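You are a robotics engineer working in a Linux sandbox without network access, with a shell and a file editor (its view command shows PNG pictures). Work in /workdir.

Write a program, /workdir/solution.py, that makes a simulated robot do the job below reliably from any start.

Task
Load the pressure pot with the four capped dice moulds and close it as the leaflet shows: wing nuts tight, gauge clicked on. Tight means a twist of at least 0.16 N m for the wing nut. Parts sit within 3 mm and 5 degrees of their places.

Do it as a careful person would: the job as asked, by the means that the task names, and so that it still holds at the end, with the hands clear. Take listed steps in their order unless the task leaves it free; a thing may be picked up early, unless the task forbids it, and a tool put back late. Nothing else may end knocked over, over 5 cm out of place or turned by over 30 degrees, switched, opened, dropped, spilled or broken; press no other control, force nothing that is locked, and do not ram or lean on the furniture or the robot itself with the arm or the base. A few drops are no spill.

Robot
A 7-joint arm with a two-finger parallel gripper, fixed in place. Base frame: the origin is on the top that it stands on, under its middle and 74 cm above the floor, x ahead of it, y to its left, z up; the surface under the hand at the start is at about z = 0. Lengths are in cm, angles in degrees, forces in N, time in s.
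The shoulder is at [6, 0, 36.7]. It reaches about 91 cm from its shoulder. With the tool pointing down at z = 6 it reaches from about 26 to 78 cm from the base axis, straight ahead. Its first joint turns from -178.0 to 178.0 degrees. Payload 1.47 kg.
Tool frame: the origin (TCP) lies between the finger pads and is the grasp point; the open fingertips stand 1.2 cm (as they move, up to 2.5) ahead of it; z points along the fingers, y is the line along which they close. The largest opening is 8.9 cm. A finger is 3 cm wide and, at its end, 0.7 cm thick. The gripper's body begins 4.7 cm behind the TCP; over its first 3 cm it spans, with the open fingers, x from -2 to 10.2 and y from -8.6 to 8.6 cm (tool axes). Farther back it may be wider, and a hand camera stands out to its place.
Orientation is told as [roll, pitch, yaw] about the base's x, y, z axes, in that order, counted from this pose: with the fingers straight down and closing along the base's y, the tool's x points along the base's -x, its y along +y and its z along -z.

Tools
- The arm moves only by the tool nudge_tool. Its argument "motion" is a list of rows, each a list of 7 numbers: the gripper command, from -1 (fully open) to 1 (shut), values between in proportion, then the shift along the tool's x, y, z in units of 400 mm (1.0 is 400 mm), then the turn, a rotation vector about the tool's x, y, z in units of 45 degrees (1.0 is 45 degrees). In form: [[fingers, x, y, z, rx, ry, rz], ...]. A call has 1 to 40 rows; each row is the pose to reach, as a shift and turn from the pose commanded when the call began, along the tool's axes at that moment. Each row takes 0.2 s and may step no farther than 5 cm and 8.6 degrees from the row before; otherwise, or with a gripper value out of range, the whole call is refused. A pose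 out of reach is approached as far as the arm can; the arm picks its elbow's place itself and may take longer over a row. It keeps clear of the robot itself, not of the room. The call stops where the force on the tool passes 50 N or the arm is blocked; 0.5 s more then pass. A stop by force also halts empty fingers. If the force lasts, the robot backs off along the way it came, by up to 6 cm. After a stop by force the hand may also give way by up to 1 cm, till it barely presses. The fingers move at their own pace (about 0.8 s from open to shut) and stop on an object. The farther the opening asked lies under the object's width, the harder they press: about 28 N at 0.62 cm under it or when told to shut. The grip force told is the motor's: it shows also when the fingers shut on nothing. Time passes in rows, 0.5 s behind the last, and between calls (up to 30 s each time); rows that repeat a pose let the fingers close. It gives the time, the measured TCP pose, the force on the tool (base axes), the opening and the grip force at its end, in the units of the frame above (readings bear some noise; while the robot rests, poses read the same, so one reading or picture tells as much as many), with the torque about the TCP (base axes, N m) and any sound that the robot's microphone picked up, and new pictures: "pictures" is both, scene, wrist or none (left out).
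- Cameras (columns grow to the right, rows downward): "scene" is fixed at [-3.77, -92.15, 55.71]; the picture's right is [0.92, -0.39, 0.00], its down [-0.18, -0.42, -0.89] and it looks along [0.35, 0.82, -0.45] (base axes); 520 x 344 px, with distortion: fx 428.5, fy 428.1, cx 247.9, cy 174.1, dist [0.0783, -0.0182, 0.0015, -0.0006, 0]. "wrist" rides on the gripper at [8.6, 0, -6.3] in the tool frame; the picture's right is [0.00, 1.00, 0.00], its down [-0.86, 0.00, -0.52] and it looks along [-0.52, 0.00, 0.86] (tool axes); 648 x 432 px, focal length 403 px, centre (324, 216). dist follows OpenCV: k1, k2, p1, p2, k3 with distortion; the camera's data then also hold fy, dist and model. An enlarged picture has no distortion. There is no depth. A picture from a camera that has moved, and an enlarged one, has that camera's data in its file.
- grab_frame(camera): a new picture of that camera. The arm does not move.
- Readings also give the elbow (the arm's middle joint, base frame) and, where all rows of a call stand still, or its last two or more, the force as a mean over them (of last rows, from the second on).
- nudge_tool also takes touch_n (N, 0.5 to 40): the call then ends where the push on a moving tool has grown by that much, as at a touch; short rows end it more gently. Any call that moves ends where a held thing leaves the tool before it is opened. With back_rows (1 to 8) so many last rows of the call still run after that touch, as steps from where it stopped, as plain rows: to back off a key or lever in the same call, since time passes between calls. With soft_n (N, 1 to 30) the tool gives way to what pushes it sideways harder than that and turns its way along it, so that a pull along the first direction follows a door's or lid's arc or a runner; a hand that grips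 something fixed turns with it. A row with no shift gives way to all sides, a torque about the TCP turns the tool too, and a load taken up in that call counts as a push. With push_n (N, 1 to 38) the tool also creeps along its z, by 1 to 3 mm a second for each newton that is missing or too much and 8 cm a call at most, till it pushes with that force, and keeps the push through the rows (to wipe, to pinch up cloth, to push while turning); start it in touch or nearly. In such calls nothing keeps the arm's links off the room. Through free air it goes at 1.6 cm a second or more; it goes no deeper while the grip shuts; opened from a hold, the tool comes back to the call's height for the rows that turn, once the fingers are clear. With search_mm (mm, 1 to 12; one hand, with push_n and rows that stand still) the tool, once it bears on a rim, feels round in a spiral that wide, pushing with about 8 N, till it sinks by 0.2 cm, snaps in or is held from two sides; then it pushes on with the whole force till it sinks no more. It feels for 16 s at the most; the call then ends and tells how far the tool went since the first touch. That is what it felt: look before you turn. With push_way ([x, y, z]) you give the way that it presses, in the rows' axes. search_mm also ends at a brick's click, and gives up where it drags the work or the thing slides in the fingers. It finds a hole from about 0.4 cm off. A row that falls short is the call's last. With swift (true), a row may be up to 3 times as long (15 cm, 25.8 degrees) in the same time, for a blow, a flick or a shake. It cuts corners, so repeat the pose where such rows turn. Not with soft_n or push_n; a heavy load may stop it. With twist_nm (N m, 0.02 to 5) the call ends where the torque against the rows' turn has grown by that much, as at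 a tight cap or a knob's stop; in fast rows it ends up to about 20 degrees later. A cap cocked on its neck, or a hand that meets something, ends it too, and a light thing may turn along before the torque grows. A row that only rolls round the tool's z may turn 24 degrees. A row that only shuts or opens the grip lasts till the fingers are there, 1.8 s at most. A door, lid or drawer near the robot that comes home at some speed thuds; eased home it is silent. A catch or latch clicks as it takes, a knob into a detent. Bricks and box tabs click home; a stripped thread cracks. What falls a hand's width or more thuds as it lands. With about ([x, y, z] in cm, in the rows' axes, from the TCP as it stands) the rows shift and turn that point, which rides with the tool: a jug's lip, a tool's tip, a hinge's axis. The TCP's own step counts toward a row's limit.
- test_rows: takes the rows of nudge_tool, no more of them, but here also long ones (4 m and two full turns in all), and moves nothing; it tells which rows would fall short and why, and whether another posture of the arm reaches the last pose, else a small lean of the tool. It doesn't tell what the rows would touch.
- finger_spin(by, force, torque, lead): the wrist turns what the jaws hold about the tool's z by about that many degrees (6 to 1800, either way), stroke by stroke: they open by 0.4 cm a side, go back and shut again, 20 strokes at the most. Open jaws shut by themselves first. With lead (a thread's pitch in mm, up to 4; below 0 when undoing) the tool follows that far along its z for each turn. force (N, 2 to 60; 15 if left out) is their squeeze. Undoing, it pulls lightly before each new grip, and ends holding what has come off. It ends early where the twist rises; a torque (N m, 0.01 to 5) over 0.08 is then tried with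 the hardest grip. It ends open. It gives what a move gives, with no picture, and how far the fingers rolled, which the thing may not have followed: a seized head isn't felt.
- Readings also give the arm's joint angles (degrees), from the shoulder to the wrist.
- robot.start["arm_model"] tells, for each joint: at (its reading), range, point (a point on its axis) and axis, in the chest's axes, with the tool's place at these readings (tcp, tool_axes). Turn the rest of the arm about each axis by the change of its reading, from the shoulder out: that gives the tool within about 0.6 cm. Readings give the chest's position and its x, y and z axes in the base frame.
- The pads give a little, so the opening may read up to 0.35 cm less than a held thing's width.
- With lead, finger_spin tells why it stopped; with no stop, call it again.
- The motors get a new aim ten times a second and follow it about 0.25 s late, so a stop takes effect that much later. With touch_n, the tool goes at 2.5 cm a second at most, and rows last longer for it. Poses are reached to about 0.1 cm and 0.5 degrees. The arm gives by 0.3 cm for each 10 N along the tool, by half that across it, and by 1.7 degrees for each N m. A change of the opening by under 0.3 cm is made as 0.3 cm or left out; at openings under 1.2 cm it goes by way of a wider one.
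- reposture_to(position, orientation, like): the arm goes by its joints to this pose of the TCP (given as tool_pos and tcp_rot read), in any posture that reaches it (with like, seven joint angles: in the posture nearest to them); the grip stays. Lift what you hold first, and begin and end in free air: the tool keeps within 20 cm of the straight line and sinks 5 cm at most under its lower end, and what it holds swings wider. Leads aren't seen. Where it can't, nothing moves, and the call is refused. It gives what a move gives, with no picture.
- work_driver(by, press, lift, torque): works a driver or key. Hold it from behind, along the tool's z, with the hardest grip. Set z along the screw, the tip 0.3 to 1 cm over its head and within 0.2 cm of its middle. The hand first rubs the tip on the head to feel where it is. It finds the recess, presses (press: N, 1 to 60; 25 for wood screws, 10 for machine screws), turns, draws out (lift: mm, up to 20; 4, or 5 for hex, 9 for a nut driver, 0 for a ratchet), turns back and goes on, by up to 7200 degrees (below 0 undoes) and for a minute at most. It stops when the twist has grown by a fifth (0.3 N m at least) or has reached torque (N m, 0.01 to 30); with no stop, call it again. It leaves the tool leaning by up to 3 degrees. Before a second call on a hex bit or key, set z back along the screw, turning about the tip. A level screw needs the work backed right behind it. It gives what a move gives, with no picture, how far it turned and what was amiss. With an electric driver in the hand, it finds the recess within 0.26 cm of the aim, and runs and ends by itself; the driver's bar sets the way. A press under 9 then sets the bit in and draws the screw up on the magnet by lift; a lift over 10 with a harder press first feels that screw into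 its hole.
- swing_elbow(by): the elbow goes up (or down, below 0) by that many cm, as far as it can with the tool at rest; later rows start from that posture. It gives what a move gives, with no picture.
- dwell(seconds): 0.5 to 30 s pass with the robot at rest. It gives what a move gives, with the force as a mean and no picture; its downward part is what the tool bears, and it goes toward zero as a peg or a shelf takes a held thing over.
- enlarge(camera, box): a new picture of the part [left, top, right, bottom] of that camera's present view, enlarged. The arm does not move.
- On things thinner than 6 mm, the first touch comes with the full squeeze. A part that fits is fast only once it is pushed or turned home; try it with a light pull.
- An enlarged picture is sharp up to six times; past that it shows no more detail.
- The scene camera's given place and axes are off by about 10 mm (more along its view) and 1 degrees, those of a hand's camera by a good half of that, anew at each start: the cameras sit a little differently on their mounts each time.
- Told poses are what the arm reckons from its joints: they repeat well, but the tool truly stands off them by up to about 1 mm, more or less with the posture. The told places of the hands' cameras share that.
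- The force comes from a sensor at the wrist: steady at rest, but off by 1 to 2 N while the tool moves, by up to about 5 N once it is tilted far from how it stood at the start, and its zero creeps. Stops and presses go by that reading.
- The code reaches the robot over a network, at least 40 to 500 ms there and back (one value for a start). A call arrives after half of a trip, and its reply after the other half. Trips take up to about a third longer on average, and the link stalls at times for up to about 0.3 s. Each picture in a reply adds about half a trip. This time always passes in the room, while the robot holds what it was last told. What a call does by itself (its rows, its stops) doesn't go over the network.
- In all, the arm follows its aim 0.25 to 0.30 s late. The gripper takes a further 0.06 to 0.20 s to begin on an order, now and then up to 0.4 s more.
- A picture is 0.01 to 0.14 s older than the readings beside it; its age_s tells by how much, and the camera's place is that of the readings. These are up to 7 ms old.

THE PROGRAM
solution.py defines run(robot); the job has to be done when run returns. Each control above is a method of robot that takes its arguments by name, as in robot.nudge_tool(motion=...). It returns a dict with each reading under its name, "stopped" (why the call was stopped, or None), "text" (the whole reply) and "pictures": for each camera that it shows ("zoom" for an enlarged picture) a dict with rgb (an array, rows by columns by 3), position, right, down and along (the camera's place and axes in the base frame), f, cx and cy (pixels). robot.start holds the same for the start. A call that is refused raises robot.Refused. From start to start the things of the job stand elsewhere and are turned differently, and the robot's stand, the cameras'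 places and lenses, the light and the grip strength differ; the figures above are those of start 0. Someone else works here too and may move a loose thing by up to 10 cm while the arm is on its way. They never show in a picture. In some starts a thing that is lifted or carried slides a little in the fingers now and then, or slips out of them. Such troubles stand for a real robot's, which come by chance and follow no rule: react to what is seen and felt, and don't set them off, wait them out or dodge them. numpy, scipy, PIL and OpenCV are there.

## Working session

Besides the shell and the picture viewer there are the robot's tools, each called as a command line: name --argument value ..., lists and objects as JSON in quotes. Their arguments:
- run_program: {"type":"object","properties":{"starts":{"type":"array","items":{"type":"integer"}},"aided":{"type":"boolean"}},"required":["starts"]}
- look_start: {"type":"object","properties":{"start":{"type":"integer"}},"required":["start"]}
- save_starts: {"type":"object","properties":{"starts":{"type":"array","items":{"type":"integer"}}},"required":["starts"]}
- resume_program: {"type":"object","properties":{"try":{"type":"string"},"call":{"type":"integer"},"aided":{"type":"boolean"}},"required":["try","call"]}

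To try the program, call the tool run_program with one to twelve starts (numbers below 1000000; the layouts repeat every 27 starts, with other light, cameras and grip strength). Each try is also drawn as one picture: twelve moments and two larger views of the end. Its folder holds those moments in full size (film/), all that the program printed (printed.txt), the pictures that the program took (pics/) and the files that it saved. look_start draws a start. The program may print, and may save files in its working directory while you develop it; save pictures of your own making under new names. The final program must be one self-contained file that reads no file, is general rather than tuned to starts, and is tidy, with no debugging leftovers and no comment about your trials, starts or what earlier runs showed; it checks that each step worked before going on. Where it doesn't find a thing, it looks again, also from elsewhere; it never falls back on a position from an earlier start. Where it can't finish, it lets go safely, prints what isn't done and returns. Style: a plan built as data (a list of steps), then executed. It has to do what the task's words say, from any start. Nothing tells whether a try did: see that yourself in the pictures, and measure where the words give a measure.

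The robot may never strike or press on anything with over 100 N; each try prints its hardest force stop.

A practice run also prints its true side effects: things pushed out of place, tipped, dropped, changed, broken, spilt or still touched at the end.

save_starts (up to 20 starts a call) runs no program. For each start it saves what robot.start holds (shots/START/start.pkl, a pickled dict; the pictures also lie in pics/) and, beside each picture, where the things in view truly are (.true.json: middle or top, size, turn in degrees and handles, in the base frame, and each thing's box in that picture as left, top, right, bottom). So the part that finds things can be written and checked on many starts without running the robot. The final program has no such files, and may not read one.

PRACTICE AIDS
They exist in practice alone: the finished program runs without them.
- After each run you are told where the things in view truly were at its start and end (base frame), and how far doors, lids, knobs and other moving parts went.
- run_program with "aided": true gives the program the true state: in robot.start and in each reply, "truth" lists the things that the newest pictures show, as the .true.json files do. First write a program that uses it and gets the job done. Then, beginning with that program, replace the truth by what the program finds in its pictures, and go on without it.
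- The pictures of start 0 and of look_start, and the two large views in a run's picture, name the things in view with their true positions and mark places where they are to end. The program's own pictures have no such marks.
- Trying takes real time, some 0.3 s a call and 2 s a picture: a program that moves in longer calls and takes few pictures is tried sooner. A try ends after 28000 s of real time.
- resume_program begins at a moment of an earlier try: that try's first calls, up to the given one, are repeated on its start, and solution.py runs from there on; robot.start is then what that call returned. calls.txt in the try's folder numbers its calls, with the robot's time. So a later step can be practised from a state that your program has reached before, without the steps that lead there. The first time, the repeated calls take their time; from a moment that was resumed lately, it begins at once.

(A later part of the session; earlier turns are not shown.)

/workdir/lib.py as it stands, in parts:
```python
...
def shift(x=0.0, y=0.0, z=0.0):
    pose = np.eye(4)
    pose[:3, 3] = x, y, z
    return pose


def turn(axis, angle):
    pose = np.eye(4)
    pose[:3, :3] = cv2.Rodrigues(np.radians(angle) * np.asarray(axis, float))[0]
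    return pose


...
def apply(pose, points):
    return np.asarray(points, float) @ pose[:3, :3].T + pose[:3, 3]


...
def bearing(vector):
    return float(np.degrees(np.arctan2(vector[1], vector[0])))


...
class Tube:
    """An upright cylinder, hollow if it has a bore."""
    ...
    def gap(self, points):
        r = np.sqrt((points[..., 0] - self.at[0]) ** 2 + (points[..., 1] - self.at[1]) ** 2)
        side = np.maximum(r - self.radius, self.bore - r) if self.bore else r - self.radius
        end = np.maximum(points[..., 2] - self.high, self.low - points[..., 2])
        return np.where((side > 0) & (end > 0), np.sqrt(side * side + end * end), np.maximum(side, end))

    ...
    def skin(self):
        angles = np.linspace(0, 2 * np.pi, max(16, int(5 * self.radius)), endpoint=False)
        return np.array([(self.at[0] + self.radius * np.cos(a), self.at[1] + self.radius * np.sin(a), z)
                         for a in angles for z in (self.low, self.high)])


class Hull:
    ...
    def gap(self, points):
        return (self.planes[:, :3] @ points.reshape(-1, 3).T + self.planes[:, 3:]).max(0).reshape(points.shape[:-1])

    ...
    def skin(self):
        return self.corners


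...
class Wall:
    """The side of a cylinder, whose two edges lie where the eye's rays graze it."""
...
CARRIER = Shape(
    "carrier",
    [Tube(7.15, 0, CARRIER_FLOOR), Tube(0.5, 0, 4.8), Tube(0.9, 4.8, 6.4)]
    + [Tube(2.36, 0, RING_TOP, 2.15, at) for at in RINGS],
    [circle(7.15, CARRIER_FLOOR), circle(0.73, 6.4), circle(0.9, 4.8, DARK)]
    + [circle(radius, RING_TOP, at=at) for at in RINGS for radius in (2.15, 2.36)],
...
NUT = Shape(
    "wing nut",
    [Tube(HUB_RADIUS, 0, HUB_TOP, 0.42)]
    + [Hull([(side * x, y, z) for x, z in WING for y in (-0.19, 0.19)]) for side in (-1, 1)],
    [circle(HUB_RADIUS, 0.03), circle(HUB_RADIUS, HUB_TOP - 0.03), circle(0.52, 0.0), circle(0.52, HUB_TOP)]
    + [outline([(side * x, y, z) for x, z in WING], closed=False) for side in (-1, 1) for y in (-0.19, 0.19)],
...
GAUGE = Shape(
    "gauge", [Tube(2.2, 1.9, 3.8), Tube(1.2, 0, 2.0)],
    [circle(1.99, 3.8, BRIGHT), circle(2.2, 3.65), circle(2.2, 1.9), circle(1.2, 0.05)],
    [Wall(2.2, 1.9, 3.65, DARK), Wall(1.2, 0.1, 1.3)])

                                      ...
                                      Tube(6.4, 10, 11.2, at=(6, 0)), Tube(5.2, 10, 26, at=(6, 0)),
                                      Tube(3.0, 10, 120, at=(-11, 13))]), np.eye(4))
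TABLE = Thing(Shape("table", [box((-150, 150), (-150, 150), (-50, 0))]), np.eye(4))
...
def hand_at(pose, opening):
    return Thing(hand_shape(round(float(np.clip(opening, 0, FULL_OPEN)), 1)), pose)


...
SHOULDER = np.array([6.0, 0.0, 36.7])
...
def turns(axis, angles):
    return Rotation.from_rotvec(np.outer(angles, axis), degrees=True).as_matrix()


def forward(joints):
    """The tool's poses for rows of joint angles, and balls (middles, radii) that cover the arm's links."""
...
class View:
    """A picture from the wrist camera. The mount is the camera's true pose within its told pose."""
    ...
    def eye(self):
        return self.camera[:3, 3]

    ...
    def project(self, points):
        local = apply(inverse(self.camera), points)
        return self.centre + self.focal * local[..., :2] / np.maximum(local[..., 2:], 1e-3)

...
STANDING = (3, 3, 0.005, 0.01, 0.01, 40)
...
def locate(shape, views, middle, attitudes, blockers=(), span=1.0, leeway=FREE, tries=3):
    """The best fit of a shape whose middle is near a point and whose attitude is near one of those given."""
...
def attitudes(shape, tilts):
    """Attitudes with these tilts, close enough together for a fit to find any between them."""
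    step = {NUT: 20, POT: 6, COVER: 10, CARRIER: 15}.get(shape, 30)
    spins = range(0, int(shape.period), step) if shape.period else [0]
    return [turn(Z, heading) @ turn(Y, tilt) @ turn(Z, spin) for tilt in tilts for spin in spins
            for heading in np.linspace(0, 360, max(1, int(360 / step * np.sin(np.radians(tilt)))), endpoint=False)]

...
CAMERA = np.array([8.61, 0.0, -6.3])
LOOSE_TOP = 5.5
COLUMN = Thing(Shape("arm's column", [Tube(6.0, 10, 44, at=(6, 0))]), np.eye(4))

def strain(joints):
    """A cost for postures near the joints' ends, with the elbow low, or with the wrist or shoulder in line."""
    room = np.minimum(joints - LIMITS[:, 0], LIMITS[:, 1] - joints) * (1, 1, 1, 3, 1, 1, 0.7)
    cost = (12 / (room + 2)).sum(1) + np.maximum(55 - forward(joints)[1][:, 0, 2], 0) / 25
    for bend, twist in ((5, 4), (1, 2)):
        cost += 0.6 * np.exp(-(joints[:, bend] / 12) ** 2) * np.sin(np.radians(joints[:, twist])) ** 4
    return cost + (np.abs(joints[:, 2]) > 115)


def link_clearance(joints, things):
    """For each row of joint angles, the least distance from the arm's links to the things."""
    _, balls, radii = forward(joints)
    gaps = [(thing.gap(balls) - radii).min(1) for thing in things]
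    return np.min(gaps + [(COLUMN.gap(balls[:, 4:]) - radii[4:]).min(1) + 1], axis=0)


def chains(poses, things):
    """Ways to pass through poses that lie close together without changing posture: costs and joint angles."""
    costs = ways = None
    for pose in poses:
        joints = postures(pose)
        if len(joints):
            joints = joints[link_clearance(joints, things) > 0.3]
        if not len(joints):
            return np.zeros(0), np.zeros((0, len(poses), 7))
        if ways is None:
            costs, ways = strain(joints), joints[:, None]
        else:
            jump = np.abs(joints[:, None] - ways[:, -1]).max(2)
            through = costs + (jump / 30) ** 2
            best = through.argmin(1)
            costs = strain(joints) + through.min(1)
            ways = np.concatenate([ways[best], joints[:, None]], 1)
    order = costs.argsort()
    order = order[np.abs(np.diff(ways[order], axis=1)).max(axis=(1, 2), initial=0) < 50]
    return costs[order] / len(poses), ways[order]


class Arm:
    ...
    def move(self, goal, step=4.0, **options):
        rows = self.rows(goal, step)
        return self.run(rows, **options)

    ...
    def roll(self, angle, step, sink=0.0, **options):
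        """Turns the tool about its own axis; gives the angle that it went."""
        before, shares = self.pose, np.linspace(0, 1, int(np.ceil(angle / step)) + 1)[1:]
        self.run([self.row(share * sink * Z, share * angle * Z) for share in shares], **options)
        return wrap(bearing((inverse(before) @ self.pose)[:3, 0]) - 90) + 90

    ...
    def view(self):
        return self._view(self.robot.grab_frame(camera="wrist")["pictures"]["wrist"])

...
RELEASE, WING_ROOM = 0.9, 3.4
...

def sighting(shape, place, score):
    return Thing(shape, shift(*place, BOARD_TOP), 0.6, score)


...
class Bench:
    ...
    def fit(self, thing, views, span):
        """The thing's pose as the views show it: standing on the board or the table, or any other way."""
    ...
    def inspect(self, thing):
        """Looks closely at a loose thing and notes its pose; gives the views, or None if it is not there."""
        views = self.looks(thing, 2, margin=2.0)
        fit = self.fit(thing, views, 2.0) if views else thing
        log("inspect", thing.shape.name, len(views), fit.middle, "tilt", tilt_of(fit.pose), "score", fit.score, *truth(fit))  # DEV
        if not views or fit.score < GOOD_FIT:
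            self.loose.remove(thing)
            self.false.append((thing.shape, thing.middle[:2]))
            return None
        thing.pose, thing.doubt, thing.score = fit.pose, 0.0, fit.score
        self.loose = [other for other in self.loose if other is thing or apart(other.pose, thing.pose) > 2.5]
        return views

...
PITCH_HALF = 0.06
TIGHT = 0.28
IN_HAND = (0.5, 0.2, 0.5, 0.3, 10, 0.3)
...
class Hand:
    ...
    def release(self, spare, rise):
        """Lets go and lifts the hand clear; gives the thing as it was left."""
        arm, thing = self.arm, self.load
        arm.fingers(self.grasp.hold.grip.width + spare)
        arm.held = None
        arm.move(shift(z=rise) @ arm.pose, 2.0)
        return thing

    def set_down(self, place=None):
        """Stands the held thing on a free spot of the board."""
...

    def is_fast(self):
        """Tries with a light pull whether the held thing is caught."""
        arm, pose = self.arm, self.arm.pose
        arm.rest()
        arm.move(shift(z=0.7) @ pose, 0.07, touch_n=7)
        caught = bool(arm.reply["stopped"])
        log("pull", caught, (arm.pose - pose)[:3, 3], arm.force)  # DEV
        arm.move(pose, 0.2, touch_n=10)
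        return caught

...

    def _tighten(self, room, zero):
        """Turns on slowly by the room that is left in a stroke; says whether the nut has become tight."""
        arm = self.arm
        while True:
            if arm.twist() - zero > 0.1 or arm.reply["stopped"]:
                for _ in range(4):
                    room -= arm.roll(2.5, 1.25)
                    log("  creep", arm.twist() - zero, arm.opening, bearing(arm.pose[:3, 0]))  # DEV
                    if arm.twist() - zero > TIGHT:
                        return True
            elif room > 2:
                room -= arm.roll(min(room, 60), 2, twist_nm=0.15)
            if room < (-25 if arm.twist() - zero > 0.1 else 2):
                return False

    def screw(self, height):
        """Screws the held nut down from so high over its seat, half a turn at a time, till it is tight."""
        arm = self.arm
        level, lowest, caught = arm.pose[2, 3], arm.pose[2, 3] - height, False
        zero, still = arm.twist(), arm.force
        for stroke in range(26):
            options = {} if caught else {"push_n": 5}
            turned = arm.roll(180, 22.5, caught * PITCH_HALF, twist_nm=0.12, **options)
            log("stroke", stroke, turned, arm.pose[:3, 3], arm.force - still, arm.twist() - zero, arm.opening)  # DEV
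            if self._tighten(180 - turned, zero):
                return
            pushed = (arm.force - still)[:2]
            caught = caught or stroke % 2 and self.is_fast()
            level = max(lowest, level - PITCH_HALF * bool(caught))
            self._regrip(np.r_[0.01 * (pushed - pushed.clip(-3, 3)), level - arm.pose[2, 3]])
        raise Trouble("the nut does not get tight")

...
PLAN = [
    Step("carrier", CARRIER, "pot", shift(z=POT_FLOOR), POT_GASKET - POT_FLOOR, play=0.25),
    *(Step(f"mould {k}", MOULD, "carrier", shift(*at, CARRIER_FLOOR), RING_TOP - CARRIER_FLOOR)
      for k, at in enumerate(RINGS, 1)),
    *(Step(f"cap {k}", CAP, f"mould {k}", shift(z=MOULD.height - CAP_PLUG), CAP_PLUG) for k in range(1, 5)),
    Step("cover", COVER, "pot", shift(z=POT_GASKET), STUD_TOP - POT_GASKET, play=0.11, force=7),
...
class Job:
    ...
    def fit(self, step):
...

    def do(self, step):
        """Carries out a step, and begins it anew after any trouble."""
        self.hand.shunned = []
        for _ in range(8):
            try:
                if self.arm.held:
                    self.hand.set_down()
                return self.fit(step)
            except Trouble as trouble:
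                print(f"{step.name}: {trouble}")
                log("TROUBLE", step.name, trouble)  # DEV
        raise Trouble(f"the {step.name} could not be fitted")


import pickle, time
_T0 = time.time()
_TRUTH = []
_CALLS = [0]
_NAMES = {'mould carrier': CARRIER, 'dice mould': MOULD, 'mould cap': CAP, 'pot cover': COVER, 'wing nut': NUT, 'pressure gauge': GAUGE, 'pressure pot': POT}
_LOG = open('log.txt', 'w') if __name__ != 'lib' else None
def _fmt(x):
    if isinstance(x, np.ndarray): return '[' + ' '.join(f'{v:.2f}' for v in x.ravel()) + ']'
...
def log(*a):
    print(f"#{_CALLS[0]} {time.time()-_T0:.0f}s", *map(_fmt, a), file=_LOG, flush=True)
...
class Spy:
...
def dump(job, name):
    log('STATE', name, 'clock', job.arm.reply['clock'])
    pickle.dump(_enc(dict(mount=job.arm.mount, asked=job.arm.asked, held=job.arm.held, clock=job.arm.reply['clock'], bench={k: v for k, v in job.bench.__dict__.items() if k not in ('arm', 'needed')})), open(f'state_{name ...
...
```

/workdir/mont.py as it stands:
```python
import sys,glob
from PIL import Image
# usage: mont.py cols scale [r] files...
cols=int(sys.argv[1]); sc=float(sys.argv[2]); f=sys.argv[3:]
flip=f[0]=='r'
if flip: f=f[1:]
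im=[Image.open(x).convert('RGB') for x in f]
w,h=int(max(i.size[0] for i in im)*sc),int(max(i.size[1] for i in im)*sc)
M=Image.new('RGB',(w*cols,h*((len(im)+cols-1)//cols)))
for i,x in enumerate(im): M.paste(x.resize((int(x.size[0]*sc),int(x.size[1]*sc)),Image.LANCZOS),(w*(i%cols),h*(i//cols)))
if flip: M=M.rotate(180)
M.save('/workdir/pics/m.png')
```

View /workdir/pics/m.png

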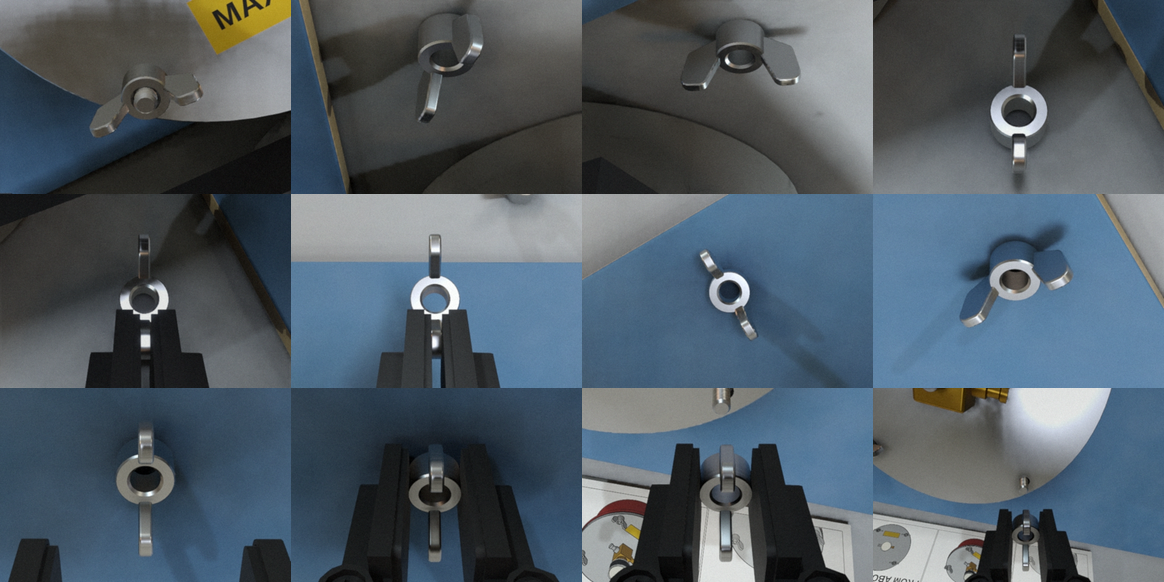

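```bash
cd /workdir && f=$(ls runs/022_start0/pics/*.png | grep -E "/10[3-9][0-9]_" | head -8); echo $f | sed 's#runs/022_start0/pics/##g'; python mont.py 4 0.45 $f; cat $(echo $f | cut -d' ' -f2 | sed 's/png/json/') | head -c 500
```

```text
1054_zoom.png 1055_wrist.png 1099_zoom.png
{"position": [15.67, 1.1, 23.71], "right": [0.8658, 0.5005, -0.0024], "down": [0.43, -0.7415, 0.5152], "along": [0.256, -0.447, -0.8571], "f": 402.7, "cx": 324.0, "cy": 216.0, "age_s": 0.027}
```

View /workdir/pics/m.png

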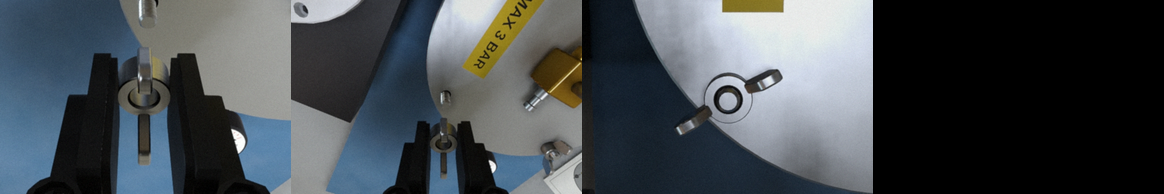

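```bash
cd /workdir && cat > t18.py <<'EOF'
from lib import *
import json,glob
from PIL import Image
def load(f):
    d=json.load(open(f.replace('.png','.json'))); d['rgb']=np.array(Image.open(f).convert('RGB')); return View(d, hand_at(shift(z=-100),8), np.eye(4))
out=[]
for f in sorted(glob.glob('runs/022_start0/pics/11[0-9][0-9]_*.png')):
    v=load(f); n=int(f.split('/')[-1][:4])
    pose=shift(33.6,-17,1)@turn(Z,106) if n<1125 else shift(26.5,.2,12.4)@turn(Z,15)
    t=locate(GAUGE,[v],apply(pose,GAUGE.middle),[pose],[],1.0,STANDING)
    if t.score<.5: continue
    g=np.linspace(-2.3,2.3,230); P=np.stack([*np.meshgrid(g,-g),np.full((230,230),3.8)],-1)
    im=cv2.remap(v.rgb,v.project(apply(t.pose,P)).astype(np.float32),None,cv2.INTER_LINEAR); out.append(im)
    A=np.radians(np.arange(360)); R=np.linspace(.35,1.1,12)
    P=np.stack([np.outer(np.cos(A),R),np.outer(np.sin(A),R),np.full((360,12),3.8)],-1)
    s=cv2.remap(v.rgb,v.project(apply(t.pose,P)).astype(np.float32),None,cv2.INTER_LINEAR).mean((1,2))
    print(n,round(t.score,2),cv2.GaussianBlur(s[None],(0,0),2).argmin(),s.min().round(),np.median(s).round(), np.sort(s)[25].round())
Image.fromarray(np.hstack(out)).save('pics/m.png')
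EOF
python t18.py
```

```text
1108 0.64 222 88.0 179.0 144.0
1111 0.65 228 58.0 207.0 172.0
1158 0.67 225 86.0 229.0 195.0
1164 0.59 224 32.0 168.0 137.0
```

View /workdir/pics/m.png

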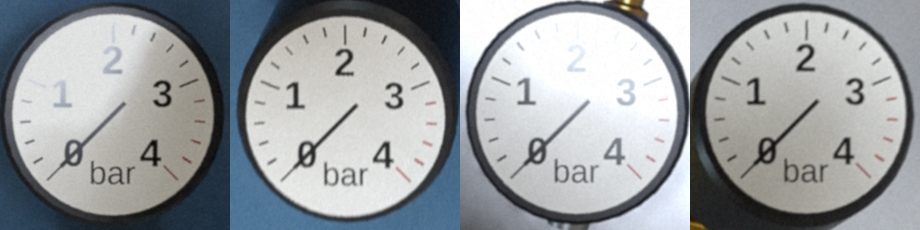

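```bash
cd /workdir && cat > ed.py <<'EOF'
def sub(path, old, new):
    path = '/workdir/src/' + path
    s = open(path).read()
    assert s.count(old) == 1, (path, old, s.count(old))
    open(path, 'w').write(s.replace(old, new))
def between(path, a, b, new):
    path = '/workdir/src/' + path
    s = open(path).read()
    assert s.count(a) == 1, (path, a, s.count(a))
    i = s.index(a); j = s.index(b, i + 1) if b else len(s)
    open(path, 'w').write(s[:i] + new + s[j:])
EOF
python - <<'EOF'
from ed import *
between('e_arm.py', 'def link_clearance', 'def chains', '''def link_clearance(joints, things):
    """For each row of joint angles, the least distance from the arm's links to the things and to its shoulder."""
    poses, balls, radii = forward(joints)
    hand = np.concatenate([balls[:, 5:], (HAND_BULK @ poses.transpose(0, 2, 1))[..., :3]], 1)
    housing = SHOULDER + 6 * turns(Z, joints[:, 0])[:, None, :, 1]
    own = [(COLUMN.gap(balls[:, 4:]) - radii[4:]).min(1) + 1, np.linalg.norm(hand - housing, axis=2).min(1) - 13]
    return np.min([(thing.gap(balls) - radii).min(1) for thing in things] + own, axis=0)


''')
sub('e_arm.py', 'LOOSE_TOP = 5.5\n', 'HAND_BULK = np.array([(9.3, 0, -7.8, 1), (0, 0, -10, 1), (0, 2.5, -6, 1), (0, -2.5, -6, 1)])\nLOOSE_TOP = 5.5\n')
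sub('e_arm.py', 'with the elbow low, or', 'with the elbow low or far back, or')
sub('e_arm.py', 'return cost + (np.abs(joints[:, 2]) > 115)', 'return cost + (np.abs(joints[:, 2]) > 115) + np.maximum(-25 - joints[:, 1], 0) / 25')
sub('b_shapes.py', 'Tube(3.0, 10, 120, at=(-11, 13))', 'Tube(4.3, 10, 120, at=(-11, 13))')
sub('b_shapes.py', 'Wall(1.2, 0.1, 1.3)])', 'Wall(1.2, 0.1, 1.3)], period=360)\nNEEDLE = 225')
sub('d_fit.py', 'COVER: 10, CARRIER: 15}', 'COVER: 10, CARRIER: 15, GAUGE: 360}')
sub('d_fit.py', 'np.linspace(0, 360, max(1, int(360 / step * np.sin', 'np.linspace(0, 360, max(1, int(360 / min(step, 30) * np.sin')
sub('g_find.py', 'def sighting(', '''def read_dial(gauge, views):
    """The gauge's pose, turned about its axis till its resting needle lies along the darkest line of the dial."""
    lines = [[(along, aside, GAUGE.height) for along in np.linspace(-0.3, 1.7, 21)] for aside in np.linspace(-0.12, 0.12, 7)]
    points = apply(gauge.pose, np.einsum("aij,bkj->abki", turns(Z, NEEDLE + np.arange(360)), lines).reshape(360, -1, 3))
    shades = [cv2.remap(view.rgb, view.project(points).astype(np.float32), None, cv2.INTER_LINEAR) for view in views]
    return gauge.pose @ turn(Z, sum(shade.reshape(360, len(lines), -1).mean(2).min(1) for shade in shades).argmin())


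def sighting(''')
sub('h_bench.py', '''thing.pose, thing.doubt, thing.score = fit.pose, 0.0, fit.score
''', '''thing.pose, thing.doubt, thing.score = read_dial(fit, views) if thing.shape is GAUGE else fit.pose, 0.0, fit.score
''')
between('i_hand.py', '    def _tighten(', '    def screw(', '''    def _tighten(self, room, zero):
        """Turns slowly through the room that is left of a stroke; says whether the nut has become tight."""
        arm = self.arm
        for _ in range(30):
            twist = arm.twist() - zero
            if twist > TIGHT or room < (-25 if twist > 0.15 else 2):
                break
            room -= arm.roll(3, 1.5) if twist > 0.15 or arm.reply["stopped"] else arm.roll(min(room, 60), 2, twist_nm=0.2)
            log("  creep", arm.twist() - zero, arm.opening, bearing(arm.pose[:3, 0]))  # DEV
        return arm.twist() - zero > TIGHT

''')
sub('i_hand.py', 'TIGHT = 0.28', 'TIGHT = 0.4')
between('j_job.py', '    def do(self, step):', None, '''    def do(self, step):
        """Carries out a step, and begins it anew after any trouble; says whether it is done."""
        self.hand.shunned = []
        for _ in range(8):
            try:
                if self.arm.held:
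                    self.hand.set_down()
                self.fit(step)
                return True
            except (Trouble, self.arm.robot.Refused) as trouble:
                print(f"{step.name}: {trouble}")
                log("TROUBLE", step.name, trouble)  # DEV
        return False


def run(robot):
    job = Job(robot)
    left = list(itertools.dropwhile(job.do, PLAN))
    job.hand.stand_clear()
    print(f"Not done: {', '.join(step.name for step in left)}." if left else "The pot is loaded and closed.")
''')
sub('i_hand.py', '    def is_fast(self):', '''    def stand_clear(self):
        """Leaves the hand empty and in free air; what cannot be carried to a free spot is lowered where it is."""
        arm = self.arm
        try:
            if arm.held:
                self.set_down()
        except Trouble:
            if arm.held:
                arm.move(shift(z=-self.load.skin[:, 2].min()) @ arm.pose, 1.0, touch_n=4)
                self.release(RELEASE, 5.0)

    def is_fast(self):''')
EOF
cat > x3.py <<'EOF'

_run, _do = run, Job.do
def _logged(job, step):
    log('=====', step.name)
    ok = _do(job, step)
    dump(job, step.name.replace(' ', ''))
    return ok
Job.do = _logged
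def run(robot):
    _run(Spy(robot))
    log('END')
EOF
./build.sh x3.py && python - <<'EOF'
from lib import *
print(len(attitudes(GAUGE,(0,))), len(attitudes(GAUGE,(25,50,90,120,180))), len(attitudes(NUT,(25,50,90,120,180))))
EOF
cat t8.py | head -40
```

```text
1 37 486
from off import *
import cProfile,pstats
def scene(s):
    d,mount,P,V,S=calib(s); P.pose[2,3]=1
    F=P.pose@turn(Z,90); F[2,3]=0
    room=[TABLE,STAND,Thing(Shape('board',[box((-13.5,20.5),(-45,45),(0,1))]),F),Thing(Shape('back',[Hull([(x,y,z) for y in (-27,27) for x,z in ((22,0),(34,28),(60,28),(60,0))]),box((42,60),(-90,90),(0,120))]),F)]
    T=[]
    for t in d['truth']:
        if t['name'] in SH and t['name']!='pressure pot':
            th=tpose(t)
            if t['tilt']>5:
                g=[g for u,g in d['nuts']+d['round'] if u is t][0]
                th=locate(th.shape,[mk(x,mount) for x in g],np.array(t['centre']),attitudes(th.shape,(0,25,50,90,120)),span=1,tries=10); th.pose[2,3]-=.1
            T.append(th)
    return P,F,room,T
def plan(s,P,F,room,T):
    steps=[(CARRIER,P.pose@shift(z=POT_FLOOR),11)]+[(MOULD,P.pose@shift(*at,POT_FLOOR+CARRIER_FLOOR),10) for at in RINGS]+[(CAP,P.pose@shift(*at,POT_FLOOR+CARRIER_FLOOR+2.4),8) for at in RINGS]+[(COVER,P.pose@shift(z=POT_GASKET),4)]+[(NUT,P.pose@shift(*at,POT_GASKET+COVER_TOP),4) for at in STUDS]+[(GAUGE,P.pose@shift(z=POT_GASKET+3.6),4)]
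    done=[P]
    for sh,seat,rise in steps:
        c=[t for t in T if t.shape is sh]
        if not c: continue
        th=c[0]; T.remove(th); t0=time.time()
        pl=GraspPlanner(th,room+T+done,5)
        sides=GRIPS[sh][0].sides if sh is COVER else range(0,360,15)
        places=[Place(seat@turn(Z,a),rise,None if sh is NUT else a,180*(sh is NUT)) for a in sides]
        r=pl.grasp(places,GRIPS[sh][:1],1 if sh in(NUT,COVER,GAUGE,CARRIER) else 21); how='seat'
        if not r:
            spot=F@shift(12,-18,1); how='spot'
            places=[Place(spot@shift(z=0.84*np.sin(np.radians(abs(k))))@turn(Z,a)@turn(Y,k),5,cost=abs(k)/12) for a in range(0,360,45) for k in (0,-15,15,-30,30)]
            r=pl.grasp(places,GRIPS[sh])
        if r:
            g,p=r; h=g.hold
            print(s,sh.name,th.middle.round(0),round(tilt_of(th.pose)),how,'w',h.grip.width,'lean',round(90-bearing(-h.pose[[0,2],2])),'tip',apply(h.pose,(0,0,tip_reach(h.grip.width))),'side',g.side,'open',g.opening,'way',g.way.round(1),'cam@put',round(bearing((p.pose@h.pose)[:3,0])),'res',round(tilt_of(p.pose)),np.array(list(pl._costs(h,g.side,p))).round(1),round(time.time()-t0,1))
        else: print(s,sh.name,th.middle,round(tilt_of(th.pose)),'NONE',round(time.time()-t0,1))
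        done.append(Thing(sh,seat))
if __name__=='__main__':
  for s in map(int,sys.argv[1:]):
    a=scene(s); cProfile.run('plan(s,*a)','/tmp/prof')
    if len(sys.argv)==2: pstats.Stats('/tmp/prof').sort_stats('cumtime').print_stats(16)
```

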